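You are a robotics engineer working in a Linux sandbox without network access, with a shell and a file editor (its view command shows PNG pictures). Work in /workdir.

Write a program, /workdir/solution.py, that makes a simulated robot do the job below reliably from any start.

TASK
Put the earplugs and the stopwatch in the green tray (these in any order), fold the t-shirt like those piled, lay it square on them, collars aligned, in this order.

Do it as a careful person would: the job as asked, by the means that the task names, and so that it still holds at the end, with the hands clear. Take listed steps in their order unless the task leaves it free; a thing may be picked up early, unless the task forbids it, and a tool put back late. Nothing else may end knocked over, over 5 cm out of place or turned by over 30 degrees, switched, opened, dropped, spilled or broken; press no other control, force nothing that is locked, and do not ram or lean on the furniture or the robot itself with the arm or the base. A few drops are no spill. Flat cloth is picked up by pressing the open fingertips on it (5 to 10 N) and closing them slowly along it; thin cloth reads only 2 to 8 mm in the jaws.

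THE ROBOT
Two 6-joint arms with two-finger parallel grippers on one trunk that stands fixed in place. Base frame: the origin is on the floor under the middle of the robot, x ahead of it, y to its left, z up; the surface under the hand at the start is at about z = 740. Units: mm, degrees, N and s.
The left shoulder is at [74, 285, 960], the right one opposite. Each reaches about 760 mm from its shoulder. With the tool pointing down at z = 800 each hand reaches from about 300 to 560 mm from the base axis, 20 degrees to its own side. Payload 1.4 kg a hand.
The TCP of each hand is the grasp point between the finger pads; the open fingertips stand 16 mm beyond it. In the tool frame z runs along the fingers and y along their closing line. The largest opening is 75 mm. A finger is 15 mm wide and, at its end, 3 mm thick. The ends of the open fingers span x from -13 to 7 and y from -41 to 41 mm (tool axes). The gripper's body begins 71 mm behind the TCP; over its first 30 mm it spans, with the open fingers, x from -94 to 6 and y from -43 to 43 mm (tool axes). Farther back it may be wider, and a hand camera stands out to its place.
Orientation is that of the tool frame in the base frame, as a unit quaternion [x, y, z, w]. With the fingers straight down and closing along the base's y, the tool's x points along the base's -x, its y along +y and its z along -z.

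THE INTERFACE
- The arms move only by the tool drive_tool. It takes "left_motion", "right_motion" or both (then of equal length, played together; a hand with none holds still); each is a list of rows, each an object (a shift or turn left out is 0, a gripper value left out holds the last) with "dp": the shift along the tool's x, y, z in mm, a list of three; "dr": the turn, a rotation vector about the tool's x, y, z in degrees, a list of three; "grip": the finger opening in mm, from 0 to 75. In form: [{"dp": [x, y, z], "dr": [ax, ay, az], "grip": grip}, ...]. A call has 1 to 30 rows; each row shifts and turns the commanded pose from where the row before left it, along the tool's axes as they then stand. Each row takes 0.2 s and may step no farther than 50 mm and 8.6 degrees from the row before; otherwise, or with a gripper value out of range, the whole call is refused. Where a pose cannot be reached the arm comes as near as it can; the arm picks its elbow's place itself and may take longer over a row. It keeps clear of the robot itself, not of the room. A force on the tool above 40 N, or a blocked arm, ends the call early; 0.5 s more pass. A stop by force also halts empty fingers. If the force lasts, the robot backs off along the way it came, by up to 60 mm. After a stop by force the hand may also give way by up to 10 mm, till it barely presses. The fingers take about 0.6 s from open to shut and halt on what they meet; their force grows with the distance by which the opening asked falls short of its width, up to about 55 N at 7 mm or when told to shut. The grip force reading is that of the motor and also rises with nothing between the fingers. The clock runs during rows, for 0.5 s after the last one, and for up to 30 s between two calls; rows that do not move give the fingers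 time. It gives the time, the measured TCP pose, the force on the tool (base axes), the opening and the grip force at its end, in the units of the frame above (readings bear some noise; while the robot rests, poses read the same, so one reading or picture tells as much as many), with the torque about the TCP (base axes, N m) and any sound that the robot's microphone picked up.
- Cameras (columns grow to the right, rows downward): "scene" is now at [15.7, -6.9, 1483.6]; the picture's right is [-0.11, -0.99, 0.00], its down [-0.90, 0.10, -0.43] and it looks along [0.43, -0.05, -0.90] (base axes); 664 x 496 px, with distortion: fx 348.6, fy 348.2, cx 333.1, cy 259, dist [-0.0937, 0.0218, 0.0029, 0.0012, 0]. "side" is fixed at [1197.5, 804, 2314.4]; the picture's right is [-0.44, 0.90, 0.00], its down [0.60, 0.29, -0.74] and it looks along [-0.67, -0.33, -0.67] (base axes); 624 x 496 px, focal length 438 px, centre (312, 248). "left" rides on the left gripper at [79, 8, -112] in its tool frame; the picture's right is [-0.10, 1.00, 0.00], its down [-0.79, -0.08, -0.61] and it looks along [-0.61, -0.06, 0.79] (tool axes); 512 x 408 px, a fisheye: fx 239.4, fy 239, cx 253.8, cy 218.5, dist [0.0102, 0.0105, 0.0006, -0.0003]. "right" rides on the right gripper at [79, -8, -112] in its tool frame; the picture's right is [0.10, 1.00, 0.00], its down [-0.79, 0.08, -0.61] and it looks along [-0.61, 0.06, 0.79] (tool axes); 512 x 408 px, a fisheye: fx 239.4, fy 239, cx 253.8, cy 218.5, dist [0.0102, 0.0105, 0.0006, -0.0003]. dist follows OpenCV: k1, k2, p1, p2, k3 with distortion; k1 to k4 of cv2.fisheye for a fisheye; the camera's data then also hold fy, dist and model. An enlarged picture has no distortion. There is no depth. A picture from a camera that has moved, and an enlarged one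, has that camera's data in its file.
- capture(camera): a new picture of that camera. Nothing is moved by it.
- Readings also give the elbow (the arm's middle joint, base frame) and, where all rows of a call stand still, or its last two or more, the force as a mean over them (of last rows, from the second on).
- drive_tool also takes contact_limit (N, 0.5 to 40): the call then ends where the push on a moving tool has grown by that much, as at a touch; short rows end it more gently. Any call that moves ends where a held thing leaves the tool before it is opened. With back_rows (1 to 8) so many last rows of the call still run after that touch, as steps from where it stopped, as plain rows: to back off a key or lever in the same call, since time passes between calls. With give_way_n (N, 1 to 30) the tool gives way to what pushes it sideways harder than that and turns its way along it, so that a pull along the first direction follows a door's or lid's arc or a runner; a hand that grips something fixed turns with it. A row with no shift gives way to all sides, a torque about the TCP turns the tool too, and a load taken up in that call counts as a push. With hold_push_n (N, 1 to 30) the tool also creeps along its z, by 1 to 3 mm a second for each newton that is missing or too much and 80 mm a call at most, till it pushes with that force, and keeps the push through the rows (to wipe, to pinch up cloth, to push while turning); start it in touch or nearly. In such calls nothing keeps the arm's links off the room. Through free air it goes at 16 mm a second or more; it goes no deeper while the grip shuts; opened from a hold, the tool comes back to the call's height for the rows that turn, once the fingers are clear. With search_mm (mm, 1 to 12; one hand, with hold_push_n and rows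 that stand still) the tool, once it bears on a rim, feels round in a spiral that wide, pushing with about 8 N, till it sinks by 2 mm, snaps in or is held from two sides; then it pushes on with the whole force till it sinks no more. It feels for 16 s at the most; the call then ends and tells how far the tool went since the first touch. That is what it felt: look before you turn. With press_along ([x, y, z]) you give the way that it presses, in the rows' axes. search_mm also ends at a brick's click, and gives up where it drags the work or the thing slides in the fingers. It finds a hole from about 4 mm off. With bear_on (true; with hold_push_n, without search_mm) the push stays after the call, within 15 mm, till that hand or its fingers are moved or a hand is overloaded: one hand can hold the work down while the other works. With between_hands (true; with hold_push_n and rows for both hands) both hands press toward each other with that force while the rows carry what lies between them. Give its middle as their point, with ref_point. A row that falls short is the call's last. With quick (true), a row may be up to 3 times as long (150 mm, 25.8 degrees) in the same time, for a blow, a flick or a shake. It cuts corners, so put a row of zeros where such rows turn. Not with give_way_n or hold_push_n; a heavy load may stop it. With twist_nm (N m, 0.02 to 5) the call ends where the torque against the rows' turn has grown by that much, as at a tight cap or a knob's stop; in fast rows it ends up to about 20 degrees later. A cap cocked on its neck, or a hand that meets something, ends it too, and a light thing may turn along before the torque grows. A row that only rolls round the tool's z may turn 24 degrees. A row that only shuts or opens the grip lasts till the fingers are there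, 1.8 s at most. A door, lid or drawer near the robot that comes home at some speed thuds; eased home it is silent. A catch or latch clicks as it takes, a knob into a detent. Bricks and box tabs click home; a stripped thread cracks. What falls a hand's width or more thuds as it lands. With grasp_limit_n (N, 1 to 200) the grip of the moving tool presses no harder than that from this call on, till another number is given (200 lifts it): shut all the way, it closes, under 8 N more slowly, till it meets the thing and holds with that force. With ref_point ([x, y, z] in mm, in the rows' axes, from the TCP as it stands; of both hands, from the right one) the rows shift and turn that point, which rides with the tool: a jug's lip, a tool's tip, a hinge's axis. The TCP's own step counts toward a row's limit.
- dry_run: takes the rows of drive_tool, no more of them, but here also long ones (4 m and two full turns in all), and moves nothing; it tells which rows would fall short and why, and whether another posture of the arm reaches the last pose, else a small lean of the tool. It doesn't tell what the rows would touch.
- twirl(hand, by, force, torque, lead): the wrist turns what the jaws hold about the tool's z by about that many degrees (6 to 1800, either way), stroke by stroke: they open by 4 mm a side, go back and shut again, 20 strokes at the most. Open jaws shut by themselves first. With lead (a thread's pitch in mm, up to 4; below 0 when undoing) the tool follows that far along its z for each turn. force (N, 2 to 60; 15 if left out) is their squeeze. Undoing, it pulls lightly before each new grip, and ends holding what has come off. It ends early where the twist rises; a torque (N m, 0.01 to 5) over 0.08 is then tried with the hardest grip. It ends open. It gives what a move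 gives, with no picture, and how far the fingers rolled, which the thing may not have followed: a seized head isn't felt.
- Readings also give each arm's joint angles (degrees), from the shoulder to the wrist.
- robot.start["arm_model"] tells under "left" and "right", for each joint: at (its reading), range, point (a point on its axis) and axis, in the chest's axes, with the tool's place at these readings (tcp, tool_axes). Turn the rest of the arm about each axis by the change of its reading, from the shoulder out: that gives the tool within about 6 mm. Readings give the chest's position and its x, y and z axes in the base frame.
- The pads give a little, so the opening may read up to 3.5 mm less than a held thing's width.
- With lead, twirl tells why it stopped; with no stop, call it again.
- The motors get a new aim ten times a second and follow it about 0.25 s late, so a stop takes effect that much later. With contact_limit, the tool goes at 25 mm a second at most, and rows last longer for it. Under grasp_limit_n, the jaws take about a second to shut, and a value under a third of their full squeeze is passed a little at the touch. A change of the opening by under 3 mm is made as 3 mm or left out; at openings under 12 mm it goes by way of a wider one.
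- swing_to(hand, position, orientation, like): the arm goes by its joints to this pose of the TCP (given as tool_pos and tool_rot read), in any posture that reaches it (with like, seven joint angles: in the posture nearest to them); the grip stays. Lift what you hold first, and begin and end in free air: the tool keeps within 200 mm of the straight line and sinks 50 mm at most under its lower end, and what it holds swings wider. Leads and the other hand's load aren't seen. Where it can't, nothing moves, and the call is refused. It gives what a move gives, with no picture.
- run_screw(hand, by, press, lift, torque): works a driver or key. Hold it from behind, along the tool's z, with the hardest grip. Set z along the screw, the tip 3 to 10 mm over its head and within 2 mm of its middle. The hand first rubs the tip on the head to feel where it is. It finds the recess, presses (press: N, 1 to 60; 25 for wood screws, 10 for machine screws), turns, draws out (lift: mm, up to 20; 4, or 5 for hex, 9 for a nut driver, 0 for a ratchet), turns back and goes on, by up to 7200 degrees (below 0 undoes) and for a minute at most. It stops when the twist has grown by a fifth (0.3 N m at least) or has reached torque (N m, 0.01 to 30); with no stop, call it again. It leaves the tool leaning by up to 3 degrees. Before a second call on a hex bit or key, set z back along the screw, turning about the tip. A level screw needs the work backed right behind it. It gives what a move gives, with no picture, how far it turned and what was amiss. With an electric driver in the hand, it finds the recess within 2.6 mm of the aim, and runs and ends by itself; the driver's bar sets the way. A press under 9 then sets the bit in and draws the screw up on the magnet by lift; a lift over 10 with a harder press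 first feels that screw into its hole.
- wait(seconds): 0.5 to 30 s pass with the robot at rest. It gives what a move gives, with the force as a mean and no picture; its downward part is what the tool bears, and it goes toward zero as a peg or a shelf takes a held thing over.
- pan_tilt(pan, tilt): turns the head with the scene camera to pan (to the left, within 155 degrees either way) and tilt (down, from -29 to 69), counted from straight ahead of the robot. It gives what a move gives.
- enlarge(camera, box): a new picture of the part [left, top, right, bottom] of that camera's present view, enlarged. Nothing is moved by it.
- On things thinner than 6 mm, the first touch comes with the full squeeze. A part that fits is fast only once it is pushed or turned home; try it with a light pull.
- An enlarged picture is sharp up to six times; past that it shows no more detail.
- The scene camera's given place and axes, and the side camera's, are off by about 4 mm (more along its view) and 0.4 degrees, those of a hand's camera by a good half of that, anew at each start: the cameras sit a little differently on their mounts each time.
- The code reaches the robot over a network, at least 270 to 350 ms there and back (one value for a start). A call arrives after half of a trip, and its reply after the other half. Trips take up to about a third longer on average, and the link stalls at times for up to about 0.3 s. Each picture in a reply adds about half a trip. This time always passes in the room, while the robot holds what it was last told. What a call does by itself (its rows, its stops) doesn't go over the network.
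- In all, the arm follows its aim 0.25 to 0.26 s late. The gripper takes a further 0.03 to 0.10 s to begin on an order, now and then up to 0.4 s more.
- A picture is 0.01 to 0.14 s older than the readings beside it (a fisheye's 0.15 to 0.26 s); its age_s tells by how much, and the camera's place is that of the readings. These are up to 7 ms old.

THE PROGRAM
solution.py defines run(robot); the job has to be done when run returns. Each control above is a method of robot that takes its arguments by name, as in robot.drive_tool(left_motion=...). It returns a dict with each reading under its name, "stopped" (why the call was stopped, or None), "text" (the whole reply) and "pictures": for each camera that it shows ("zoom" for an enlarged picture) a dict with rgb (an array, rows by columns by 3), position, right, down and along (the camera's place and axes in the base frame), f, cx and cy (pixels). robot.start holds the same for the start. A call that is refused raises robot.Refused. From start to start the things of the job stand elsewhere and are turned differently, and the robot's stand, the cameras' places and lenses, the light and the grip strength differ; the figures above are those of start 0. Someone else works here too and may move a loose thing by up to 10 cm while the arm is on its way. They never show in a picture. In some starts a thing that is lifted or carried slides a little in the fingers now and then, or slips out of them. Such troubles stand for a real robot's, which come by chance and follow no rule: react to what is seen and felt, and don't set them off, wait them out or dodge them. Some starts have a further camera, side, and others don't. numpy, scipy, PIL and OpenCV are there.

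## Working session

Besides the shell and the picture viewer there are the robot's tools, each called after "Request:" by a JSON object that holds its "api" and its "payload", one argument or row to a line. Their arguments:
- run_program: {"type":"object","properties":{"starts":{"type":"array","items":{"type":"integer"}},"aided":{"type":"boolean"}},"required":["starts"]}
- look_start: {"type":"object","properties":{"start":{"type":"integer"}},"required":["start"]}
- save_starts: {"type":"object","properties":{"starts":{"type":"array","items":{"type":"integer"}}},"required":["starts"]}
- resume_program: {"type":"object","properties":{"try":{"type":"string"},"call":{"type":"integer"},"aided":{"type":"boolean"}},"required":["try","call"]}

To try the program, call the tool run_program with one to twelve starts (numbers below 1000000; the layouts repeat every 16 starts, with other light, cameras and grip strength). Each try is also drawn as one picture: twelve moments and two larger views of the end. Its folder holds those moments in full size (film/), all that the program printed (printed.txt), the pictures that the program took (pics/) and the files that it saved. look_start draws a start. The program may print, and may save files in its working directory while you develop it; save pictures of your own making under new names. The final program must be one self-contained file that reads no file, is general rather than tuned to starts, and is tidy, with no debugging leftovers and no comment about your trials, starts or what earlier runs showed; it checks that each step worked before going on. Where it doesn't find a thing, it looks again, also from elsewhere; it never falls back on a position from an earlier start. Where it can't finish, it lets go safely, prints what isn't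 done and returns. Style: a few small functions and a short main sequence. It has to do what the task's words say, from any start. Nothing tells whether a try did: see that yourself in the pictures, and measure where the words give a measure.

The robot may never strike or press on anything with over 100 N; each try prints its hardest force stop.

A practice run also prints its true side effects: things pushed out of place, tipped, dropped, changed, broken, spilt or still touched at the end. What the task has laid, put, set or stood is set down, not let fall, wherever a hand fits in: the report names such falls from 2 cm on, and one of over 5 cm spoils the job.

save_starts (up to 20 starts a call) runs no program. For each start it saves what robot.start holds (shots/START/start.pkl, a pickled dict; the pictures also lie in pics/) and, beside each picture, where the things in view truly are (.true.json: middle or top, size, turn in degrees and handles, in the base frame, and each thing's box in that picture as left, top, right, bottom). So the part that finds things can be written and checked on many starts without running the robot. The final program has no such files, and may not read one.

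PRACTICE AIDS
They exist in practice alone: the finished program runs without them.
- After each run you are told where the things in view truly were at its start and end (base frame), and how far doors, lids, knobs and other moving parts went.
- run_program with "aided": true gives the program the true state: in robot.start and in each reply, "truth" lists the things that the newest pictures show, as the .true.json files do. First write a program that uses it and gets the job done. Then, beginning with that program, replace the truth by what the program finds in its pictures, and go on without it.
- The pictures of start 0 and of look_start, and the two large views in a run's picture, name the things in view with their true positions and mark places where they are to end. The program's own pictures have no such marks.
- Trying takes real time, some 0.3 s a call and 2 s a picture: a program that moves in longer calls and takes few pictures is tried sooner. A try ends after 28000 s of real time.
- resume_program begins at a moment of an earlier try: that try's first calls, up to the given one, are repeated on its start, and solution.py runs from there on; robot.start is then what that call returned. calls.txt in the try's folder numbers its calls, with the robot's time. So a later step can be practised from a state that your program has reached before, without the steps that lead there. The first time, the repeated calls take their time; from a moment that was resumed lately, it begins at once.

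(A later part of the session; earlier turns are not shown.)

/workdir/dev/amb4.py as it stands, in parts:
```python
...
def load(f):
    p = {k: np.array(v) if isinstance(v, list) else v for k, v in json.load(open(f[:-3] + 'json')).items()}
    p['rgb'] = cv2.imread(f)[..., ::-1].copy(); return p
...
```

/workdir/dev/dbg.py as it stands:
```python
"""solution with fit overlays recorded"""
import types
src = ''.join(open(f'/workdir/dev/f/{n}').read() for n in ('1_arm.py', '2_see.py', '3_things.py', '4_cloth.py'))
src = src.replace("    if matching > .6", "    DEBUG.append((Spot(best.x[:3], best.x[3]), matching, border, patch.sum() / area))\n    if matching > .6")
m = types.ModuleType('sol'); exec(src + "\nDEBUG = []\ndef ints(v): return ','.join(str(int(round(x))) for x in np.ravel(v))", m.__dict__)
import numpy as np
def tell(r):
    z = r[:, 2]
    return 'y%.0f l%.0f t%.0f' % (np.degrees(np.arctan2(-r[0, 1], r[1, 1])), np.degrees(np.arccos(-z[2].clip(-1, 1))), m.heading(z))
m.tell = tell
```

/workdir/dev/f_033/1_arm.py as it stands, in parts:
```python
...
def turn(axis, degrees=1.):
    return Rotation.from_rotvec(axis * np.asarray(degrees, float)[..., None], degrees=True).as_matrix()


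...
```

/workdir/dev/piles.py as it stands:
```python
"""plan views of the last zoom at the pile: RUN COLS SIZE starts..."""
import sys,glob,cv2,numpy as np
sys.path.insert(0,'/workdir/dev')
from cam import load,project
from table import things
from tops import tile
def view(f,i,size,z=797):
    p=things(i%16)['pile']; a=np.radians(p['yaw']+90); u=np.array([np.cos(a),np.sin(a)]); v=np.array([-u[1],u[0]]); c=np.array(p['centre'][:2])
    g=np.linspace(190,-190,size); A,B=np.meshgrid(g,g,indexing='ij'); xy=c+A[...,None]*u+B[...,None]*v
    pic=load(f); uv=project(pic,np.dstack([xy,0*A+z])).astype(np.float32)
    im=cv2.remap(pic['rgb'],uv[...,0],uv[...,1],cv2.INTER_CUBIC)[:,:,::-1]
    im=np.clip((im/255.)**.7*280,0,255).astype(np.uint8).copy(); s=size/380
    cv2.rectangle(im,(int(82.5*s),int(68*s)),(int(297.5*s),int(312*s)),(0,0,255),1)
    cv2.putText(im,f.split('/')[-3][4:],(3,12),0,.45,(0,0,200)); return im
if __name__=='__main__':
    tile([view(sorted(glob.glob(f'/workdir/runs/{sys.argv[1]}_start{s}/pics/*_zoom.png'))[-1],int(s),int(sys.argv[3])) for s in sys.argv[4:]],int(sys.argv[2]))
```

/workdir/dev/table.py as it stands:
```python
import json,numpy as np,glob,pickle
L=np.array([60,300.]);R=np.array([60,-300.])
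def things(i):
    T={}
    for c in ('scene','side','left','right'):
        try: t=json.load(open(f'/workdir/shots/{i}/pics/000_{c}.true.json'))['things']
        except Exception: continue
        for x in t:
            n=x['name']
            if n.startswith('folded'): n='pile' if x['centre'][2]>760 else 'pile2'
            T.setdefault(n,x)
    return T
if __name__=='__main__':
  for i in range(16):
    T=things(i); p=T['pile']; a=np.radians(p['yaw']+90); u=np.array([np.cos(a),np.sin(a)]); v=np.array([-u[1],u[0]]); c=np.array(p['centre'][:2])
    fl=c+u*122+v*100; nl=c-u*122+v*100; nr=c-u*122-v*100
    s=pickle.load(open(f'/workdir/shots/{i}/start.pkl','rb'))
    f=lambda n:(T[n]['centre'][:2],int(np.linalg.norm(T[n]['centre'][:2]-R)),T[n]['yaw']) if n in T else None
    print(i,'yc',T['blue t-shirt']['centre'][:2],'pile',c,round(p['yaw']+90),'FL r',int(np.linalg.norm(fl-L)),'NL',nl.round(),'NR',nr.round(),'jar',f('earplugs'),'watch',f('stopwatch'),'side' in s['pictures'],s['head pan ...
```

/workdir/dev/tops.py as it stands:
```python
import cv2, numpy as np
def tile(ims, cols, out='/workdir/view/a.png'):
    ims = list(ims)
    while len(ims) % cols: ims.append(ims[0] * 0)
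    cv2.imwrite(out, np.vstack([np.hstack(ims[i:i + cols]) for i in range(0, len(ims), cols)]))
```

View /workdir/runs/033_start89/film.png

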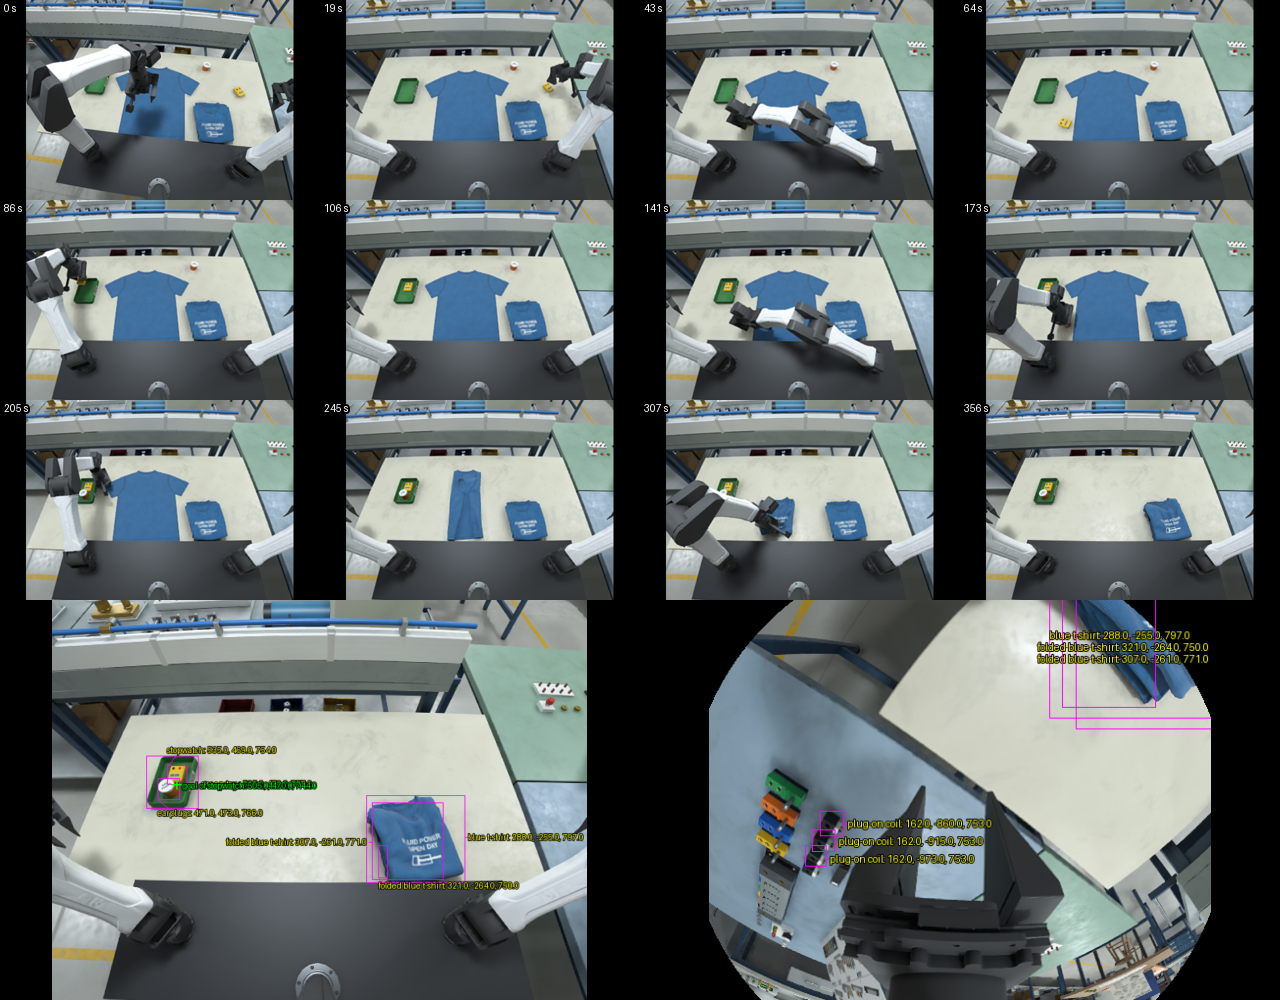

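```bash
cd /workdir/dev; cat > n3.py <<'E'
import json,glob,sys
for run in sys.argv[1:]:
  for d in sorted(glob.glob(f'/workdir/runs/{run}_start*'), key=lambda d: int(d.split('start')[-1])):
    T=json.load(open(d+'/truth.json')); out=[]
    for e in T:
        sh=[t for t in e['truth'] if t['name']=='blue t-shirt']
        if sh and e['name']=='enlarge':
            v=(int(sh[0]['top_z']), int(sh[0]['centre'][2]), sh[0]['lies_open'])
            if not out or out[-1]!=v: out.append(v)
    print(d.split('start')[-1], *['%d/%d/%.2f'%(a-740,b-740,c) for a,b,c in out[1:]])
E
python n3.py 033 032
```

```text
55 6/2/1.00 31/4/0.79 27/7/0.52 134/29/0.43 111/25/0.28 38/13/0.28 40/13/0.27 85/56/0.27
75 14/2/1.00 27/4/0.77 31/7/0.54 126/27/0.48 118/25/0.26 41/13/0.28 41/14/0.26 82/55/0.27
84 25/4/0.80 27/7/0.55 160/38/0.44 105/25/0.28 36/13/0.28 81/54/0.27
86 28/4/0.79 31/7/0.53 129/28/0.45 102/23/0.27 34/13/0.29 37/13/0.27 85/55/0.27
88 6/2/1.00 26/4/0.79 26/7/0.53 25/7/0.52 120/24/0.46 105/23/0.27 39/13/0.27 39/13/0.26 89/56/0.25
89 25/4/0.76 30/8/0.50 154/35/0.43 122/25/0.26 40/13/0.27 39/13/0.26 89/57/0.25
90 6/2/1.00 26/4/0.80 27/7/0.54 127/29/0.47 119/24/0.28 38/13/0.29 37/13/0.27 86/55/0.28
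92 27/4/0.79 28/7/0.54 132/31/0.44 124/27/0.29 45/14/0.30 47/14/0.28 89/56/0.27
93 33/4/0.80 34/7/0.54 131/26/0.45 106/23/0.28 36/13/0.28 36/13/0.27 82/56/0.27
96 26/4/0.80 28/7/0.56 133/28/0.45 109/23/0.27 41/13/0.28 42/13/0.28 87/56/0.27
100 36/4/0.80 36/4/0.78 30/7/0.53 152/35/0.43 106/24/0.25 38/14/0.27 41/14/0.27 76/55/0.26
106 26/4/0.80 32/7/0.55 128/29/0.47 117/25/0.28 44/13/0.30 43/12/0.29 87/54/0.28
80 6/2/1.00 25/4/0.81 27/7/0.56 128/28/0.48 108/23/0.30 41/12/0.31 39/12/0.30 84/56/0.28
91 18/2/1.00 27/4/0.79 37/7/0.54 129/24/0.47 102/23/0.28 41/14/0.28 37/13/0.27 84/55/0.27
94 6/2/1.00 25/4/0.80 29/6/0.57 124/24/0.50 102/21/0.29 36/12/0.30 38/12/0.28 88/56/0.28
95 6/2/1.00 26/4/0.78 32/7/0.54 137/32/0.47 120/25/0.27 38/13/0.29 38/13/0.28 83/55/0.28
96 24/4/0.80 33/7/0.53 132/28/0.46 115/23/0.27 40/13/0.28 40/13/0.27 91/56/0.26
97 25/4/0.81 26/6/0.57 28/6/0.56 119/25/0.49 111/22/0.29 39/12/0.29 38/12/0.28 82/55/0.28
98 27/4/0.79 27/7/0.55 132/28/0.47 123/25/0.27 39/13/0.28 41/14/0.27 82/55/0.28
99 6/2/1.00 25/4/0.78 26/7/0.54 27/7/0.53 125/25/0.45 104/23/0.27 35/13/0.28 36/13/0.27 81/55/0.26
100 27/4/0.79 27/7/0.54 156/35/0.43 106/24/0.27 42/14/0.28 41/14/0.27 79/54/0.28
106 27/4/0.79 27/7/0.55 27/7/0.56 32/7/0.56 29/6/0.55 137/31/0.47 110/24/0.28 34/12/0.31 36/12/0.30 86/54/0.29
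108 26/4/0.76 31/7/0.52 137/29/0.42 105/24/0.27 41/14/0.28 39/13/0.27 84/56/0.26
109 28/4/0.80 28/7/0.55 132/30/0.48 123/24/0.28 39/12/0.29 40/12/0.28 83/55/0.27
```

```bash
cd /workdir/dev; cat > n4.py <<'E'
import sys, json, glob, re, numpy as np
from dbg import m
rows=[]
for run in sys.argv[1:]:
  for d in sorted(glob.glob(f'/workdir/runs/{run}_start*'), key=lambda d: int(d.split('start')[-1])):
    try:
        T = json.load(open(d + '/truth.json')); txt = open(d + '/printed.txt').read()
        if 'Stopped' in txt: continue
        sh = next(t for e in T[::-1] for t in e['truth'] if t['name'] == 'blue t-shirt')
        pl = next(t for e in T[::-1] for t in e['truth'] if t['name'] == 'folded blue t-shirt' and t['centre'][2] > 760)
        R = m.turn(m.UP, pl['yaw'] + 90); c = np.array(pl['centre']); f = lambda p: ((np.array(p) - c) @ R)[..., :2]
        C = f(sh['corners']); est = [float(x) for x in re.findall(r'pile (\S+)', txt)[-1].split(',')]
        errs = re.findall(r'(-?\d+),(-?\d+),(-?\d+) (-?\d+),(-?\d+),(-?\d+) \npacket', txt)[-1]
        s=int(d.split('start')[-1]); xs=np.sort(C[:,0]); ys=np.sort(C[:,1])
        rows.append([s%16, s, c[0], c[1], pl['yaw']+90, *f([*est[:2],0]), *f(sh['centre']), *f(sh['neck']), xs[:2].mean(), xs[2:].mean(), ys[:2].mean(), ys[2:].mean(), *map(float,errs)])
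    except Exception as x: print(d, repr(x))
A=np.array(sorted(rows)); np.save('n4.npy',A)
print('lay st  px  py yaw | ex ey | cx cy | nx ny | fold collar right left | errs')
for r in A: print(' '.join('%4d'%round(x) for x in r))
print(A.mean(0).round(1)); print(A.std(0).round(1))
for name,j in (('cx',7),('cy',8),('neck',9),('fold',11)):
    Xs=np.c_[np.ones(len(A)), (A[:,2]-310)/100,(A[:,3]+360)/100,A[:,4]/10,A[:,5],A[:,6],A[:,15:21]]
    b=np.linalg.lstsq(Xs,A[:,j],rcond=None)[0]; print(name,b.round(2),'sd',A[:,j].std().round(1),(A[:,j]-Xs@b).std().round(1))
E
python n4.py 029 031 032 033
```

```text
lay st  px  py yaw | ex ey | cx cy | nx ny | fold collar right left | errs
   0   64  303 -453    1   -2   11    6   17  127   16 -102  119  -90  120   -2    7    2    3    0   -6
   0   80  303 -447    5    1   -5    2   -6  117  -15 -100   97 -116   96   -7    8   -1    2   -3   -3
   0   80  304 -447    6   -1   -5    0    1  118  -22 -103   98 -107  109   -5   10    0   -3   -1    1
   0   96  303 -451    2    6   -3   10    5  126    4  -90  108 -104  112   -4    7    2    0   -1   -5
   0   96  303 -447    6    5   -8   13    0  130   -8  -89  112 -103  105   -3    5    6    0    0    2
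   1   81  321 -302   -6    5   -3    2  -10  113   -8 -106  107 -115   91    3    8    3    1    0   -1
   1   97  322 -302   -6    6    8   -3   -2  108   11 -111   97 -109  108    2   11    4    4    1   -9
   2   66  317 -426   -8   -1    3   -5   11  113    5 -111   98  -94  115    0   -8   -4    4   -1    2
   2   82  317 -425   -8   -2  -12  -11    1  111  -11 -111   96 -105  101   -4   -8   -2    2   -5    1
   2   98  317 -425   -8   -5   -4   -7    4  116   -5 -111  100 -101  117   -4   -7   -5    0   -2   -2
   3   83  309 -246   -2    5   -8   -3   -1  113   -1 -108  102  -97  103    5    0    2    3   -5   -3
   3   99  308 -246   -2    7   -6    3  -13  116   -8 -101  108 -117   90    4    5    3    2   -2    1
   4   68  306 -377    5   -2    1  -11    6  114    4 -116  106  -94  106    0    0   -3    1    2   -1
   4   84  306 -377    5   -1    5    1   -6  118   -9 -106  107 -111  101   -3    0    3    6    6   -6
   4   84  306 -377    6    0    5   -4  -11  114  -15 -110  101 -116   96   -4    3    4    6    6   -2
   4  100  306 -377    5   -2    8   -8    1  113  -20 -111  100 -100  101    3    4    2    1    7   -4
   4  100  306 -377    6   -2    8   -3  -11  118  -20 -112  107 -114   93   -5    5    3    4    9   -6
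   5   69  360 -377   -5   -2   -2   -7    7  123  -16 -114  110  -94  109   -4  -10    0   -3    0    1
   5   85  360 -377   -5    0   -5    0    2  125   -1 -110  114 -102  107   -1  -14   -6    2   -3   -3
   6   86  312 -266    2    3    4   -2   -5  116    8 -110  105 -106  100   -1    4    0    2    4   -3
   6   86  313 -266    2    2    4   -5   -1  113    6 -110  101  -99   99    2    0    3    1    2   -4
   7   55  303 -378   10   -5   -1   -5   11  114   12 -107   98  -89  117   -1   -5    0   -5   -6    0
   7   71  303 -378   10    9   -4   -3   12  113   -3 -106   97  -95  119   -3   -3    1    6   -3    0
   7   87  303 -379   10    6    2    0    8  117    7 -103  106  -91  109    1    2   -2    4   -4   -3
   8   88  291 -252    6   11   -4   -7   -6  106   -4 -105   93 -109   96    5   -1    0    3   -4   -2
   8   88  291 -252    6   11   -4   -5    5  108    5 -107  106  -98  104    4   -1    2   -1   -5    0
   9   89  307 -261    6    3    6  -18    8   94   12 -122   91  -88  102    5    0   -2    2   -3   -8
   9   89  307 -261    6    3    6  -12    4  106   -1 -115   90  -94  104    4   -1    1    2   -2   -5
  10   90  302 -282    0    0   -1   -4   -1  115   16 -111  108  -98  100    2   -2   -5    0   -3   -3
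  10   90  302 -282    0    0   -1   -1    0  116    1 -106  102 -108  107    0   -3   -2    2   -2   -5
  10  106  302 -282    0   -1   10   -2   -5  118   24 -110  101 -102  106   -2   11    2    0    7   -4
  10  106  302 -282    0   -1   10    0   -6  117    7 -109  108 -108  104   -3   12    3    2    9   -6
  11   75  347 -315   -6    0    5   -3   -3  118   -9 -105  102 -102  102    1    4   -1   -1    9   -4
  11   75  347 -314   -6    1    4    3  -13  115  -13 -104  107 -114   90    1    4    2   -4   11   -2
  11   75  347 -314   -5    1    4    3  -14  119  -17  -98  107 -116   93    0    2   -1    4   10   -2
  11   91  347 -314   -6   10    1   -3   -8  106    4 -107  105 -114   96    6   -4    3    9    4   -4
  12   92  298 -411   -3   -8    4   -3    2  117   -3 -108  104  -99  111   -8   10    7   -7    4    0
  12   92  298 -411   -2   -8    4   -3    1  119   -3 -106  101 -107  103   -8    7    5   -5    3   -3
  12  108  297 -411   -2    1   -2   -2   -6  115   -6 -107  100 -109   97    0    5   -1   -2   -2   -3
  13   93  328 -450    0    2    1   -6   10  109   -4 -108   95  -99  117    3   -1   -4    7    2    0
  13   93  328 -449    0    2    0   -2   -3  110    4 -104   99 -114  102    3    0    0    8    4   -2
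  13  109  329 -450    0    6   11   -2   10  116    7 -107  104  -98  112    0    5    3   10    7   -1
  14   62  301 -390    1   -2    6    4   14  124   13  -99  110  -91  117   -1    7    4    2    1   -1
  14   78  300 -391    0   -2   -1    4    7  125   -7  -98  110 -110  118   -6    4    0   -6   -2    1
  14   94  301 -391    0   -4   -1    0   10  116    2  -99  100 -102  120   -7    2    1    1   -1    2
  15   79  335 -284  -17    3   -2   -3    4  116    4 -110  103 -100  110   -3    2    1   -5    0    0
  15   95  335 -284  -17   -5   -7   -4   -2  114  -17 -112  102 -106  109   -2   -6    1   -1   -3    0
[ 7.300e+00  8.630e+01  3.139e+02 -3.544e+02 -2.000e-01  1.100e+00
  9.000e-01 -2.100e+00  6.000e-01  1.155e+02 -1.600e+00 -1.067e+02
  1.030e+02 -1.033e+02  1.051e+02 -8.000e-01  1.700e+00  7.000e-01
  1.300e+00  1.000e+00 -2.200e+00]
[ 4.7 12.3 17.6 69.4  6.1  4.5  5.5  5.4  7.6  6.2 10.7  6.   5.9  8.1
  8.3  3.7  5.8  2.9  3.8  4.5  2.6]
cx [-3.6   4.61 -1.98 -0.38  0.45 -0.23 -0.4   0.38  0.22 -0.07  0.12  0.02] sd 5.4 4.0
cy [ 3.69  3.13 -4.52 -0.46  0.26  1.53 -0.12 -0.31  0.01 -0.31 -1.69  0.97] sd 7.6 3.7
neck [ 1.1479e+02  7.2500e+00 -2.1700e+00  4.2000e-01  2.8000e-01  3.0000e-02
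 -8.3000e-01  1.1000e-01  8.0000e-02 -3.6000e-01  5.0000e-02  1.2000e-01] sd 6.2 4.6
fold [-1.0721e+02 -9.0000e-02 -3.3700e+00  4.5000e-01  5.5000e-01 -4.0000e-01
 -1.9000e-01  3.5000e-01  2.2000e-01 -1.6000e-01  2.3000e-01  2.1000e-01] sd 6.0 4.1
```

```bash
cd /workdir/dev; python - <<'E'
import numpy as np, itertools
A=np.load('n4.npy')
F=dict(px=(A[:,2]-310)/100, py=(A[:,3]+360)/100, yaw=A[:,4]/10, lx=A[:,15], ly=A[:,16], lz=A[:,17], rx=A[:,18], ry=A[:,19], rz=A[:,20])
def loo(X,y):
    r=[]
    for s in np.unique(A[:,1]):
        k=A[:,1]==s; b=np.linalg.lstsq(X[~k],y[~k],rcond=None)[0]; r+=list(y[k]-X[k]@b)
    return np.sqrt(np.mean(np.square(r)))
for name,y in (('cx',A[:,7]),('cy',A[:,8]),('skew',A[:,10]-A[:,8])):
    res=[]
    for n in (0,1,2,3):
        best=sorted((loo(np.c_[tuple([np.ones(len(A))]+[F[k] for k in ks])],y),ks) for ks in itertools.combinations(F,n))[:2]
        for e,ks in best:
            X=np.c_[tuple([np.ones(len(A))]+[F[k] for k in ks])]
            print(name,round(e,2),ks,np.linalg.lstsq(X,y,rcond=None)[0].round(2))
E
```

```text
cx 5.57 () [-2.15]
cx 5.19 ('ly',) [-2.81  0.39]
cx 5.4 ('lz',) [-2.63  0.66]
cx 5.18 ('px', 'ly') [-3.12  5.1   0.45]
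cx 5.19 ('py', 'ly') [-2.68 -2.08  0.38]
cx 5.2 ('px', 'py', 'ly') [-3.    5.34 -2.12  0.45]
cx 5.23 ('px', 'lx', 'ly') [-3.36  5.85 -0.35  0.42]
cy 7.81 () [0.58]
cy 7.14 ('ry',) [ 1.3  -0.75]
cy 7.37 ('py',) [ 0.82 -4.34]
cy 6.54 ('py', 'ry') [ 1.56 -4.45 -0.76]
cy 7.14 ('py', 'ly') [ 1.4  -4.44 -0.34]
cy 6.64 ('px', 'py', 'ry') [ 1.58 -0.71 -4.44 -0.76]
cy 6.65 ('py', 'lz', 'ry') [ 1.62 -4.41 -0.12 -0.74]
skew 10.45 () [-2.18]
skew 9.23 ('py',) [-2.59  7.36]
skew 9.54 ('rz',) [-6.11 -1.76]
skew 8.79 ('py', 'rz') [-5.44  5.93 -1.31]
skew 9.11 ('py', 'ly') [-3.45  7.51  0.5 ]
skew 8.8 ('py', 'ly', 'rz') [-5.54  6.31  0.37 -1.07]
skew 8.84 ('py', 'ly', 'rx') [-4.45  7.76  0.56  0.66]
```

```bash
cd /workdir/dev; cat f/[1-4]*.py > ../solution.py; cd ..; tail -c 400 solution.py; awk 'length>120' solution.py; grep -n "print\|open(\|truth\|json" solution.py; python -m pyflakes solution.py 2>&1 | head; python -c "import solution"; wc solution.py; cp solution.py dev/final_034.py; ls runs | sed 's/.*start//' | sort -n | uniq | tr '\n' ' '
```

```text
    ('lay it square on the pile', lay_on_pile))


def run(robot):
    arms, to_do = Arms(robot), list(STEPS)
    try:
        arms.clear_view()
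        pile = find_pile(arms)
        while to_do:
            to_do[0][1](arms, pile)
            to_do.pop(0)
    except Exception as trouble:
        print(f'Stopped: {trouble}. Not done: {"; ".join(name for name, _ in to_do)}.')
        arms.let_go()
566:    """The pile of folded shirts, which is the printed cloth farthest to the right; it is noted as an obstacle."""
1059:    """The folded shirt's outline and box. Its print lies toward the fold, away from the collar."""
1062:        printed = None if patch is None else morph(solid(patch), cv2.MORPH_ERODE, 8) & ~patch
1063:        if printed is not None and printed.sum() > 50:
1064:            return solid(patch), packet(solid(patch), heading(GRID[solid(patch)].mean(0) - GRID[printed].mean(0)))
1176:        print(f'Stopped: {trouble}. Not done: {"; ".join(name for name, _ in to_do)}.')
python3.13: No module named pyflakes
 1177  8117 57634 solution.py
0 1 2 3 4 5 6 7 8 9 10 11 12 13 14 15 16 17 18 20 21 23 26 27 28 29 30 31 32 33 34 36 37 39 42 43 44 45 46 47 48 49 50 51 52 53 54 55 56 57 58 59 60 61 62 63 64 65 66 67 68 69 70 71 72 73 74 75 76 77 78 79 80 81 82 83 84 85 86 87 88 89 90 91 92 93 94 95 96 97 98 99 100 106 108 109 
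```

Request:
{"api": "run_program", "payload": {
  "starts": [110,111,112,113,114,115,116,117,118,119,120,121]
}}

```text
start 110: the program ran to its end; ended at 389 s after 186 calls; force stops 0; side effects: none; picture: runs/034_start110/film.png
truly, at the start (base frame, mm): earplugs middle [535.0, -560.0, 762.0], turned 6.0 degrees; odds tray top [505.0, 320.0, 744.0], turned 0.0 degrees; stopwatch middle [537.0, -395.0, 750.0], turned -138.0 degrees; blue t-shirt middle [444.0, -70.0, 742.0], its own corners (two of the hem, then the upper outer ends) [[191.0, -261.0, 742.0], [178.0, 103.0, 742.0], [561.0, 209.0, 743.0], [580.0, -340.0, 743.0]], the middle of its top edge [668.0, -62.0, 742.0], 100% lying open; folded blue t-shirt middle [300.0, -392.0, 771.0], turned -90.0 degrees; folded blue t-shirt middle [309.0, -401.0, 750.0], turned -93.0 degrees; green tray middle [505.0, 320.0, 757.0], turned 0.0 degrees
truly, at the end (base frame, mm): earplugs middle [460.0, 321.0, 766.0], turned 139.0 degrees; odds tray top [505.0, 320.0, 744.0], turned 0.0 degrees; stopwatch middle [535.0, 320.0, 754.0], turned 93.0 degrees; blue t-shirt middle [301.0, -384.0, 795.0], its own corners (two of the hem, then the upper outer ends) [[394.0, -287.0, 786.0], [407.0, -444.0, 789.0], [347.0, -376.0, 797.0], [322.0, -375.0, 790.0]], the middle of its top edge [417.0, -399.0, 783.0], 28% lying open; folded blue t-shirt middle [301.0, -391.0, 771.0], turned -89.0 degrees; folded blue t-shirt middle [310.0, -398.0, 750.0], turned -92.0 degrees; green tray middle [505.0, 320.0, 757.0], turned 0.0 degrees

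start 111: the program ran to its end; ended at 346 s after 166 calls; force stops 0; side effects: none; picture: runs/034_start111/film.png
truly, at the start (base frame, mm): earplugs middle [689.0, -348.0, 762.0], turned 107.0 degrees; odds tray top [505.0, 470.0, 744.0], turned 0.0 degrees; stopwatch middle [464.0, -489.0, 750.0], turned 71.0 degrees; blue t-shirt middle [444.0, 80.0, 742.0], its own corners (two of the hem, then the upper outer ends) [[191.0, -111.0, 742.0], [178.0, 253.0, 742.0], [561.0, 359.0, 743.0], [580.0, -190.0, 743.0]], the middle of its top edge [668.0, 88.0, 742.0], 100% lying open; folded blue t-shirt middle [335.0, -284.0, 771.0], turned -107.0 degrees; folded blue t-shirt middle [341.0, -295.0, 750.0], turned -110.0 degrees; plug-on coil middle [162.0, -860.0, 753.0], turned -90.0 degrees; plug-on coil middle [162.0, -915.0, 753.0], turned -82.0 degrees
truly, at the end (base frame, mm): earplugs middle [459.0, 467.0, 766.0], turned -171.0 degrees; odds tray top [505.0, 470.0, 744.0], turned 0.0 degrees; stopwatch middle [529.0, 473.0, 754.0], turned 96.0 degrees; blue t-shirt middle [332.0, -282.0, 795.0], its own corners (two of the hem, then the upper outer ends) [[444.0, -234.0, 787.0], [391.0, -393.0, 787.0], [381.0, -264.0, 787.0], [352.0, -239.0, 799.0]], the middle of its top edge [442.0, -330.0, 784.0], 30% lying open; plug-on coil middle [162.0, -860.0, 753.0], turned -90.0 degrees; green tray middle [505.0, 470.0, 757.0], turned 0.0 degrees; plug-on coil middle [162.0, -915.0, 753.0], turned -82.0 degrees; folded blue t-shirt middle [335.0, -284.0, 771.0], turned -107.0 degrees; folded blue t-shirt middle [341.0, -295.0, 750.0], turned -110.0 degrees; plug-on coil middle [162.0, -973.0, 753.0], turned -96.0 degrees

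start 112: the program ran to its end; ended at 353 s after 166 calls; force stops 0; side effects: none; picture: runs/034_start112/film.png
truly, at the start (base frame, mm): earplugs middle [576.0, -532.0, 762.0], turned -110.0 degrees; odds tray top [505.0, 320.0, 744.0], turned 0.0 degrees; stopwatch middle [500.0, -392.0, 750.0], turned 13.0 degrees; blue t-shirt middle [444.0, -70.0, 742.0], its own corners (two of the hem, then the upper outer ends) [[191.0, -261.0, 742.0], [178.0, 103.0, 742.0], [561.0, 209.0, 743.0], [580.0, -340.0, 743.0]], the middle of its top edge [668.0, -62.0, 742.0], 100% lying open; folded blue t-shirt middle [303.0, -453.0, 771.0], turned -89.0 degrees; folded blue t-shirt middle [312.0, -460.0, 750.0], turned -91.0 degrees; green tray middle [505.0, 320.0, 757.0], turned 0.0 degrees
truly, at the end (base frame, mm): earplugs middle [459.0, 319.0, 766.0], turned 14.0 degrees; odds tray top [505.0, 320.0, 744.0], turned 0.0 degrees; stopwatch middle [533.0, 320.0, 754.0], turned -90.0 degrees; blue t-shirt middle [305.0, -445.0, 796.0], its own corners (two of the hem, then the upper outer ends) [[395.0, -371.0, 784.0], [401.0, -524.0, 787.0], [356.0, -419.0, 794.0], [333.0, -444.0, 786.0]], the middle of its top edge [423.0, -443.0, 780.0], 27% lying open; folded blue t-shirt middle [303.0, -451.0, 771.0], turned -88.0 degrees; folded blue t-shirt middle [314.0, -457.0, 750.0], turned -90.0 degrees; green tray middle [505.0, 320.0, 757.0], turned 0.0 degrees; plug-on coil middle [162.0, -1010.0, 753.0], turned -90.0 degrees

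start 113: the program ran to its end; ended at 412 s after 195 calls; force stops 0; side effects: none; picture: runs/034_start113/film.png
truly, at the start (base frame, mm): earplugs middle [564.0, -327.0, 762.0], turned 26.0 degrees; odds tray top [505.0, 470.0, 744.0], turned 0.0 degrees; stopwatch middle [549.0, -232.0, 750.0], turned 89.0 degrees; blue t-shirt middle [444.0, 80.0, 742.0], its own corners (two of the hem, then the upper outer ends) [[191.0, -111.0, 742.0], [178.0, 253.0, 742.0], [561.0, 359.0, 743.0], [580.0, -190.0, 743.0]], the middle of its top edge [668.0, 88.0, 742.0], 100% lying open; folded blue t-shirt middle [321.0, -303.0, 771.0], turned -97.0 degrees; folded blue t-shirt middle [329.0, -318.0, 750.0], turned -99.0 degrees; green tray middle [505.0, 470.0, 757.0], turned 0.0 degrees
truly, at the end (base frame, mm): earplugs middle [462.0, 472.0, 766.0], turned 156.0 degrees; odds tray top [505.0, 470.0, 744.0], turned 0.0 degrees; stopwatch middle [543.0, 473.0, 754.0], turned 91.0 degrees; blue t-shirt middle [318.0, -306.0, 795.0], its own corners (two of the hem, then the upper outer ends) [[434.0, -290.0, 790.0], [393.0, -403.0, 790.0], [360.0, -281.0, 800.0], [324.0, -315.0, 786.0]], the middle of its top edge [435.0, -328.0, 783.0], 27% lying open; green tray middle [505.0, 470.0, 757.0], turned 0.0 degrees; plug-on coil middle [162.0, -860.0, 753.0], turned -90.0 degrees; plug-on coil middle [162.0, -915.0, 753.0], turned -82.0 degrees; folded blue t-shirt middle [321.0, -303.0, 771.0], turned -96.0 degrees; folded blue t-shirt middle [330.0, -317.0, 750.0], turned -99.0 degrees; plug-on coil middle [162.0, -973.0, 753.0], turned -96.0 degrees

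start 114: the program ran to its end; ended at 350 s after 165 calls; force stops 0; side effects: none; picture: runs/034_start114/film.png
truly, at the start (base frame, mm): earplugs middle [679.0, -493.0, 762.0], turned -138.0 degrees; odds tray top [505.0, 320.0, 744.0], turned 0.0 degrees; stopwatch middle [545.0, -482.0, 750.0], turned -63.0 degrees; blue t-shirt middle [444.0, -70.0, 742.0], its own corners (two of the hem, then the upper outer ends) [[191.0, -261.0, 742.0], [178.0, 103.0, 742.0], [561.0, 209.0, 743.0], [580.0, -340.0, 743.0]], the middle of its top edge [668.0, -62.0, 742.0], 100% lying open; folded blue t-shirt middle [316.0, -426.0, 771.0], turned -98.0 degrees; folded blue t-shirt middle [325.0, -442.0, 750.0], turned -101.0 degrees; green tray middle [505.0, 320.0, 757.0], turned 0.0 degrees
truly, at the end (base frame, mm): earplugs middle [465.0, 322.0, 766.0], turned -18.0 degrees; odds tray top [505.0, 320.0, 744.0], turned 0.0 degrees; stopwatch middle [538.0, 323.0, 754.0], turned 92.0 degrees; blue t-shirt middle [316.0, -428.0, 797.0], its own corners (two of the hem, then the upper outer ends) [[412.0, -350.0, 787.0], [410.0, -526.0, 787.0], [339.0, -409.0, 804.0], [322.0, -414.0, 786.0]], the middle of its top edge [427.0, -442.0, 789.0], 25% lying open; folded blue t-shirt middle [316.0, -426.0, 771.0], turned -98.0 degrees; folded blue t-shirt middle [325.0, -442.0, 750.0], turned -101.0 degrees; green tray middle [505.0, 320.0, 757.0], turned 0.0 degrees

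start 115: the program ran to its end; ended at 412 s after 196 calls; force stops 0; side effects: none; picture: runs/034_start115/film.png
truly, at the start (base frame, mm): earplugs middle [624.0, -451.0, 762.0], turned -145.0 degrees; odds tray top [505.0, 470.0, 744.0], turned 0.0 degrees; stopwatch middle [536.0, -267.0, 750.0], turned 127.0 degrees; blue t-shirt middle [444.0, 80.0, 742.0], its own corners (two of the hem, then the upper outer ends) [[191.0, -111.0, 742.0], [178.0, 253.0, 742.0], [561.0, 359.0, 743.0], [580.0, -190.0, 743.0]], the middle of its top edge [668.0, 88.0, 742.0], 100% lying open; folded blue t-shirt middle [308.0, -247.0, 771.0], turned -92.0 degrees; folded blue t-shirt middle [317.0, -258.0, 750.0], turned -95.0 degrees
truly, at the end (base frame, mm): earplugs middle [466.0, 475.0, 766.0], turned -61.0 degrees; odds tray top [505.0, 470.0, 744.0], turned 0.0 degrees; stopwatch middle [549.0, 472.0, 754.0], turned 88.0 degrees; blue t-shirt middle [306.0, -251.0, 795.0], its own corners (two of the hem, then the upper outer ends) [[424.0, -181.0, 788.0], [394.0, -336.0, 794.0], [335.0, -222.0, 797.0], [323.0, -261.0, 786.0]], the middle of its top edge [421.0, -247.0, 789.0], 26% lying open; green tray middle [505.0, 470.0, 757.0], turned 0.0 degrees; plug-on coil middle [162.0, -860.0, 753.0], turned -90.0 degrees; plug-on coil middle [162.0, -915.0, 753.0], turned -82.0 degrees; plug-on coil middle [162.0, -973.0, 753.0], turned -96.0 degrees; folded blue t-shirt middle [309.0, -247.0, 771.0], turned -92.0 degrees; folded blue t-shirt middle [317.0, -257.0, 750.0], turned -95.0 degrees

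start 116: the program ran to its end; ended at 408 s after 187 calls; force stops 0; side effects: none; picture: runs/034_start116/film.png
truly, at the start (base frame, mm): earplugs middle [573.0, -492.0, 762.0], turned 88.0 degrees; odds tray top [505.0, 370.0, 744.0], turned 0.0 degrees; stopwatch middle [549.0, -407.0, 750.0], turned 6.0 degrees; blue t-shirt middle [444.0, -20.0, 742.0], its own corners (two of the hem, then the upper outer ends) [[191.0, -211.0, 742.0], [178.0, 153.0, 742.0], [561.0, 259.0, 743.0], [580.0, -290.0, 743.0]], the middle of its top edge [668.0, -12.0, 742.0], 100% lying open; folded blue t-shirt middle [306.0, -377.0, 771.0], turned -85.0 degrees; folded blue t-shirt middle [320.0, -381.0, 750.0], turned -87.0 degrees; green tray middle [505.0, 370.0, 757.0], turned 0.0 degrees
truly, at the end (base frame, mm): earplugs middle [463.0, 367.0, 766.0], turned -159.0 degrees; odds tray top [505.0, 370.0, 744.0], turned 0.0 degrees; stopwatch middle [536.0, 368.0, 754.0], turned -90.0 degrees; blue t-shirt middle [301.0, -385.0, 796.0], its own corners (two of the hem, then the upper outer ends) [[397.0, -305.0, 788.0], [379.0, -461.0, 800.0], [326.0, -363.0, 795.0], [315.0, -401.0, 786.0]], the middle of its top edge [419.0, -387.0, 788.0], 25% lying open; folded blue t-shirt middle [306.0, -377.0, 771.0], turned -84.0 degrees; folded blue t-shirt middle [320.0, -380.0, 750.0], turned -87.0 degrees; green tray middle [505.0, 370.0, 757.0], turned 0.0 degrees; plug-on coil middle [162.0, -960.0, 753.0], turned -90.0 degrees; plug-on coil middle [162.0, -1015.0, 753.0], turned -82.0 degrees

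start 117: the program ran to its end; ended at 173 s after 111 calls; force stops 0; side effects: none; picture: runs/034_start117/film.png
truly, at the start (base frame, mm): earplugs middle [577.0, -360.0, 762.0], turned -34.0 degrees; odds tray top [555.0, 370.0, 744.0], turned 0.0 degrees; stopwatch middle [571.0, -466.0, 750.0], turned -107.0 degrees; blue t-shirt middle [494.0, -20.0, 742.0], its own corners (two of the hem, then the upper outer ends) [[241.0, -211.0, 742.0], [228.0, 153.0, 742.0], [611.0, 259.0, 743.0], [630.0, -290.0, 743.0]], the middle of its top edge [718.0, -12.0, 742.0], 100% lying open; folded blue t-shirt middle [360.0, -378.0, 771.0], turned -95.0 degrees; folded blue t-shirt middle [369.0, -391.0, 750.0], turned -98.0 degrees; plug-on coil middle [212.0, -960.0, 753.0], turned -90.0 degrees
truly, at the end (base frame, mm): earplugs middle [276.0, 205.0, 762.0], turned 42.0 degrees; odds tray top [555.0, 370.0, 744.0], turned 0.0 degrees; stopwatch middle [571.0, -466.0, 750.0], turned -107.0 degrees; blue t-shirt middle [494.0, -20.0, 742.0], its own corners (two of the hem, then the upper outer ends) [[241.0, -211.0, 742.0], [228.0, 153.0, 742.0], [611.0, 259.0, 743.0], [630.0, -290.0, 743.0]], the middle of its top edge [718.0, -12.0, 742.0], 100% lying open; folded blue t-shirt middle [360.0, -378.0, 771.0], turned -95.0 degrees; folded blue t-shirt middle [369.0, -391.0, 750.0], turned -98.0 degrees; plug-on coil middle [212.0, -960.0, 753.0], turned -90.0 degrees; green tray middle [555.0, 370.0, 757.0], turned 0.0 degrees; plug-on coil middle [212.0, -1015.0, 753.0], turned -82.0 degrees
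Stopped: cannot get the earplugs into the tray. Not done: put the earplugs and the stopwatch in the tray; fold the t-shirt; lay it square on the pile.

start 118: the program ran to its end; ended at 360 s after 167 calls; force stops 0; side effects: none; picture: runs/034_start118/film.png
truly, at the start (base frame, mm): earplugs middle [702.0, -249.0, 762.0], turned -159.0 degrees; odds tray top [505.0, 470.0, 744.0], turned 0.0 degrees; stopwatch middle [543.0, -313.0, 750.0], turned -127.0 degrees; blue t-shirt middle [444.0, 80.0, 742.0], its own corners (two of the hem, then the upper outer ends) [[191.0, -111.0, 742.0], [178.0, 253.0, 742.0], [561.0, 359.0, 743.0], [580.0, -190.0, 743.0]], the middle of its top edge [668.0, 88.0, 742.0], 100% lying open; folded blue t-shirt middle [312.0, -266.0, 771.0], turned -88.0 degrees; folded blue t-shirt middle [322.0, -273.0, 750.0], turned -90.0 degrees
truly, at the end (base frame, mm): earplugs middle [464.0, 467.0, 766.0], turned -94.0 degrees; odds tray top [505.0, 470.0, 744.0], turned 0.0 degrees; stopwatch middle [536.0, 469.0, 754.0], turned -92.0 degrees; blue t-shirt middle [304.0, -276.0, 795.0], its own corners (two of the hem, then the upper outer ends) [[400.0, -203.0, 788.0], [400.0, -359.0, 788.0], [329.0, -233.0, 797.0], [346.0, -274.0, 792.0]], the middle of its top edge [423.0, -281.0, 783.0], 27% lying open; plug-on coil middle [162.0, -860.0, 753.0], turned -90.0 degrees; green tray middle [505.0, 470.0, 757.0], turned 0.0 degrees; plug-on coil middle [162.0, -915.0, 753.0], turned -82.0 degrees; plug-on coil middle [162.0, -973.0, 753.0], turned -96.0 degrees; folded blue t-shirt middle [312.0, -266.0, 771.0], turned -88.0 degrees; folded blue t-shirt middle [322.0, -272.0, 750.0], turned -90.0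 degrees

start 119: the program ran to its end; ended at 368 s after 170 calls; force stops 0; side effects: none; picture: runs/034_start119/film.png
truly, at the start (base frame, mm): earplugs middle [561.0, -399.0, 762.0], turned 136.0 degrees; odds tray top [505.0, 370.0, 744.0], turned 0.0 degrees; stopwatch middle [697.0, -322.0, 750.0], turned 90.0 degrees; blue t-shirt middle [444.0, -20.0, 742.0], its own corners (two of the hem, then the upper outer ends) [[191.0, -211.0, 742.0], [178.0, 153.0, 742.0], [561.0, 259.0, 743.0], [580.0, -290.0, 743.0]], the middle of its top edge [668.0, -12.0, 742.0], 100% lying open; folded blue t-shirt middle [303.0, -379.0, 771.0], turned -80.0 degrees; folded blue t-shirt middle [316.0, -377.0, 750.0], turned -82.0 degrees; green tray middle [505.0, 370.0, 757.0], turned 0.0 degrees
truly, at the end (base frame, mm): earplugs middle [469.0, 369.0, 766.0], turned -115.0 degrees; odds tray top [505.0, 370.0, 744.0], turned 0.0 degrees; stopwatch middle [539.0, 370.0, 754.0], turned -90.0 degrees; blue t-shirt middle [294.0, -368.0, 796.0], its own corners (two of the hem, then the upper outer ends) [[390.0, -291.0, 797.0], [408.0, -414.0, 789.0], [336.0, -342.0, 803.0], [303.0, -337.0, 786.0]], the middle of its top edge [414.0, -367.0, 787.0], 27% lying open; folded blue t-shirt middle [303.0, -378.0, 771.0], turned -79.0 degrees; folded blue t-shirt middle [317.0, -377.0, 750.0], turned -82.0 degrees; green tray middle [505.0, 370.0, 757.0], turned 0.0 degrees; plug-on coil middle [162.0, -960.0, 753.0], turned -90.0 degrees

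start 120: the program ran to its end; ended at 348 s after 167 calls; force stops 0; side effects: none; picture: runs/034_start120/film.png
truly, at the start (base frame, mm): earplugs middle [699.0, -217.0, 762.0], turned 91.0 degrees; odds tray top [505.0, 470.0, 744.0], turned 0.0 degrees; stopwatch middle [505.0, -251.0, 750.0], turned -76.0 degrees; blue t-shirt middle [444.0, 80.0, 742.0], its own corners (two of the hem, then the upper outer ends) [[191.0, -111.0, 742.0], [178.0, 253.0, 742.0], [561.0, 359.0, 743.0], [580.0, -190.0, 743.0]], the middle of its top edge [668.0, 88.0, 742.0], 100% lying open; folded blue t-shirt middle [291.0, -253.0, 771.0], turned -85.0 degrees; folded blue t-shirt middle [305.0, -256.0, 750.0], turned -87.0 degrees; green tray middle [505.0, 470.0, 757.0], turned 0.0 degrees
truly, at the end (base frame, mm): earplugs middle [467.0, 469.0, 766.0], turned 154.0 degrees; odds tray top [505.0, 470.0, 744.0], turned 0.0 degrees; stopwatch middle [537.0, 472.0, 754.0], turned -92.0 degrees; blue t-shirt middle [284.0, -257.0, 795.0], its own corners (two of the hem, then the upper outer ends) [[383.0, -182.0, 787.0], [399.0, -326.0, 789.0], [314.0, -205.0, 803.0], [297.0, -237.0, 791.0]], the middle of its top edge [397.0, -250.0, 789.0], 26% lying open; plug-on coil middle [162.0, -860.0, 753.0], turned -90.0 degrees; green tray middle [505.0, 470.0, 757.0], turned 0.0 degrees; plug-on coil middle [162.0, -915.0, 753.0], turned -82.0 degrees; folded blue t-shirt middle [291.0, -252.0, 771.0], turned -84.0 degrees; folded blue t-shirt middle [305.0, -255.0, 750.0], turned -87.0 degrees; plug-on coil middle [162.0, -973.0, 753.0], turned -96.0 degrees

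start 121: the program ran to its end; ended at 363 s after 173 calls; force stops 0; side effects: none; picture: runs/034_start121/film.png
truly, at the start (base frame, mm): earplugs middle [708.0, -242.0, 762.0], turned -101.0 degrees; odds tray top [505.0, 470.0, 744.0], turned 0.0 degrees; stopwatch middle [533.0, -452.0, 750.0], turned 119.0 degrees; blue t-shirt middle [444.0, 80.0, 742.0], its own corners (two of the hem, then the upper outer ends) [[191.0, -111.0, 742.0], [178.0, 253.0, 742.0], [561.0, 359.0, 743.0], [580.0, -190.0, 743.0]], the middle of its top edge [668.0, 88.0, 742.0], 100% lying open; folded blue t-shirt middle [307.0, -261.0, 771.0], turned -84.0 degrees; folded blue t-shirt middle [321.0, -264.0, 750.0], turned -87.0 degrees
truly, at the end (base frame, mm): earplugs middle [464.0, 469.0, 766.0], turned -35.0 degrees; odds tray top [505.0, 470.0, 744.0], turned 0.0 degrees; stopwatch middle [535.0, 469.0, 754.0], turned 87.0 degrees; blue t-shirt middle [291.0, -252.0, 795.0], its own corners (two of the hem, then the upper outer ends) [[374.0, -161.0, 788.0], [382.0, -332.0, 790.0], [346.0, -215.0, 799.0], [330.0, -237.0, 786.0]], the middle of its top edge [411.0, -255.0, 784.0], 28% lying open; plug-on coil middle [162.0, -860.0, 753.0], turned -90.0 degrees; green tray middle [505.0, 470.0, 757.0], turned 0.0 degrees; plug-on coil middle [162.0, -915.0, 753.0], turned -82.0 degrees; folded blue t-shirt middle [307.0, -261.0, 771.0], turned -84.0 degrees; folded blue t-shirt middle [321.0, -264.0, 750.0], turned -87.0 degrees; plug-on coil middle [162.0, -973.0, 753.0], turned -96.0 degrees
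```

```bash
cd /workdir/dev; python piles.py 034 4 380 110 111 112 113 114 115 116 118 119 120 121; cp ../view/a.png ../view/b.png; ls ../runs/034_start117/pics | grep png | tr '\n' ' '; cut -c1-110 ../runs/034_start117/calls.txt | sed -n 20,60p; cat mont.py
```

```text
000_left.png 000_right.png 000_scene.png 000_side.png 004_scene.png 005_zoom.png 006_zoom.png 007_zoom.png 008_zoom.png 009_zoom.png 010_zoom.png 012_zoom.png 013_zoom.png 014_zoom.png 015_zoom.png 016_zoom.png 019_right.png 021_right.png 039_zoom.png 040_zoom.png 041_zoom.png 042_zoom.png 043_zoom.png 046_left.png 051_zoom.png 052_zoom.png 053_zoom.png 054_zoom.png 055_zoom.png 056_zoom.png 059_left.png 064_zoom.png 065_zoom.png 066_zoom.png 067_zoom.png 068_zoom.png 069_zoom.png 072_left.png 077_zoom.png 078_zoom.png 079_zoom.png 080_zoom.png 081_zoom.png 082_zoom.png 085_left.png 090_zoom.png 091_zoom.png 092_zoom.png 093_zoom.png 094_zoom.png 095_zoom.png 098_left.png 103_zoom.png 104_zoom.png 105_zoom.png 106_zoom.png 107_zoom.png 108_zoom.png 111_left.png 116_zoom.png 117_zoom.png 118_zoom.png 119_zoom.png 120_zoom.png 121_zoom.png 124_left.png 128_zoom.png 129_zoom.png 131_zoom.png 132_zoom.png 133_zoom.png 20 24.6 s drive_tool
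21 26.3 s drive_tool
22 29.7 s drive_tool
23 37.0 s drive_tool
24 39.4 s drive_tool
25 41.1 s drive_tool
26 43.3 s drive_tool
27 45.9 s drive_tool
28 48.3 s drive_tool
29 50.4 s drive_tool
30 57.2 s drive_tool
31 57.5 s enlarge
32 58.4 s enlarge
33 59.2 s enlarge
34 60.2 s enlarge
35 61.0 s enlarge
36 64.4 s drive_tool
37 64.7 s capture
38 67.7 s drive_tool
39 69.4 s drive_tool
40 72.4 s drive_tool
41 72.7 s enlarge
42 73.6 s enlarge
43 74.5 s enlarge
44 75.1 s enlarge
45 76.3 s enlarge
46 77.3 s enlarge
47 80.8 s drive_tool
48 81.1 s capture
49 83.9 s drive_tool
50 85.5 s drive_tool
51 88.6 s drive_tool
52 88.9 s enlarge
53 89.9 s enlarge
54 90.8 s enlarge
55 91.4 s enlarge
56 92.6 s enlarge
57 93.4 s enlarge
58 96.9 s drive_tool
59 97.2 s capture
60 100.0 s drive_tool
import sys, cv2, numpy as np, glob
def mont(ims, cols, w, labels=None, out='/workdir/view/a.png'):
    h = int(w * .8); T = []
    for i, im in enumerate(ims):
        k = min(w / im.shape[1], h / im.shape[0]); im = cv2.resize(im, None, fx=k, fy=k, interpolation=cv2.INTER_AREA if k < 1 else cv2.INTER_CUBIC)
        t = np.zeros((h, w, 3), np.uint8); t[:im.shape[0], :im.shape[1]] = im[:h, :w]
        if labels: cv2.putText(t, labels[i], (3, 14), 0, .5, (0, 0, 255), 1)
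        T.append(t)
    while len(T) % cols: T.append(T[0] * 0)
    cv2.imwrite(out, np.vstack([np.hstack(T[i:i + cols]) for i in range(0, len(T), cols)]))
if __name__ == '__main__':
    run, cols, w = sys.argv[1], int(sys.argv[2]), int(sys.argv[3]); ims, L = [], []
    for a in sys.argv[4:]:
        s, ns = a.split(':')
        for n in ns.split(','):
            f = glob.glob(f'/workdir/runs/{run}_start{s}/pics/{int(n):03d}_*.png')[0]; ims.append(cv2.imread(f)); L.append(f'{s}:{n}')
    mont(ims, cols, w, L)
```

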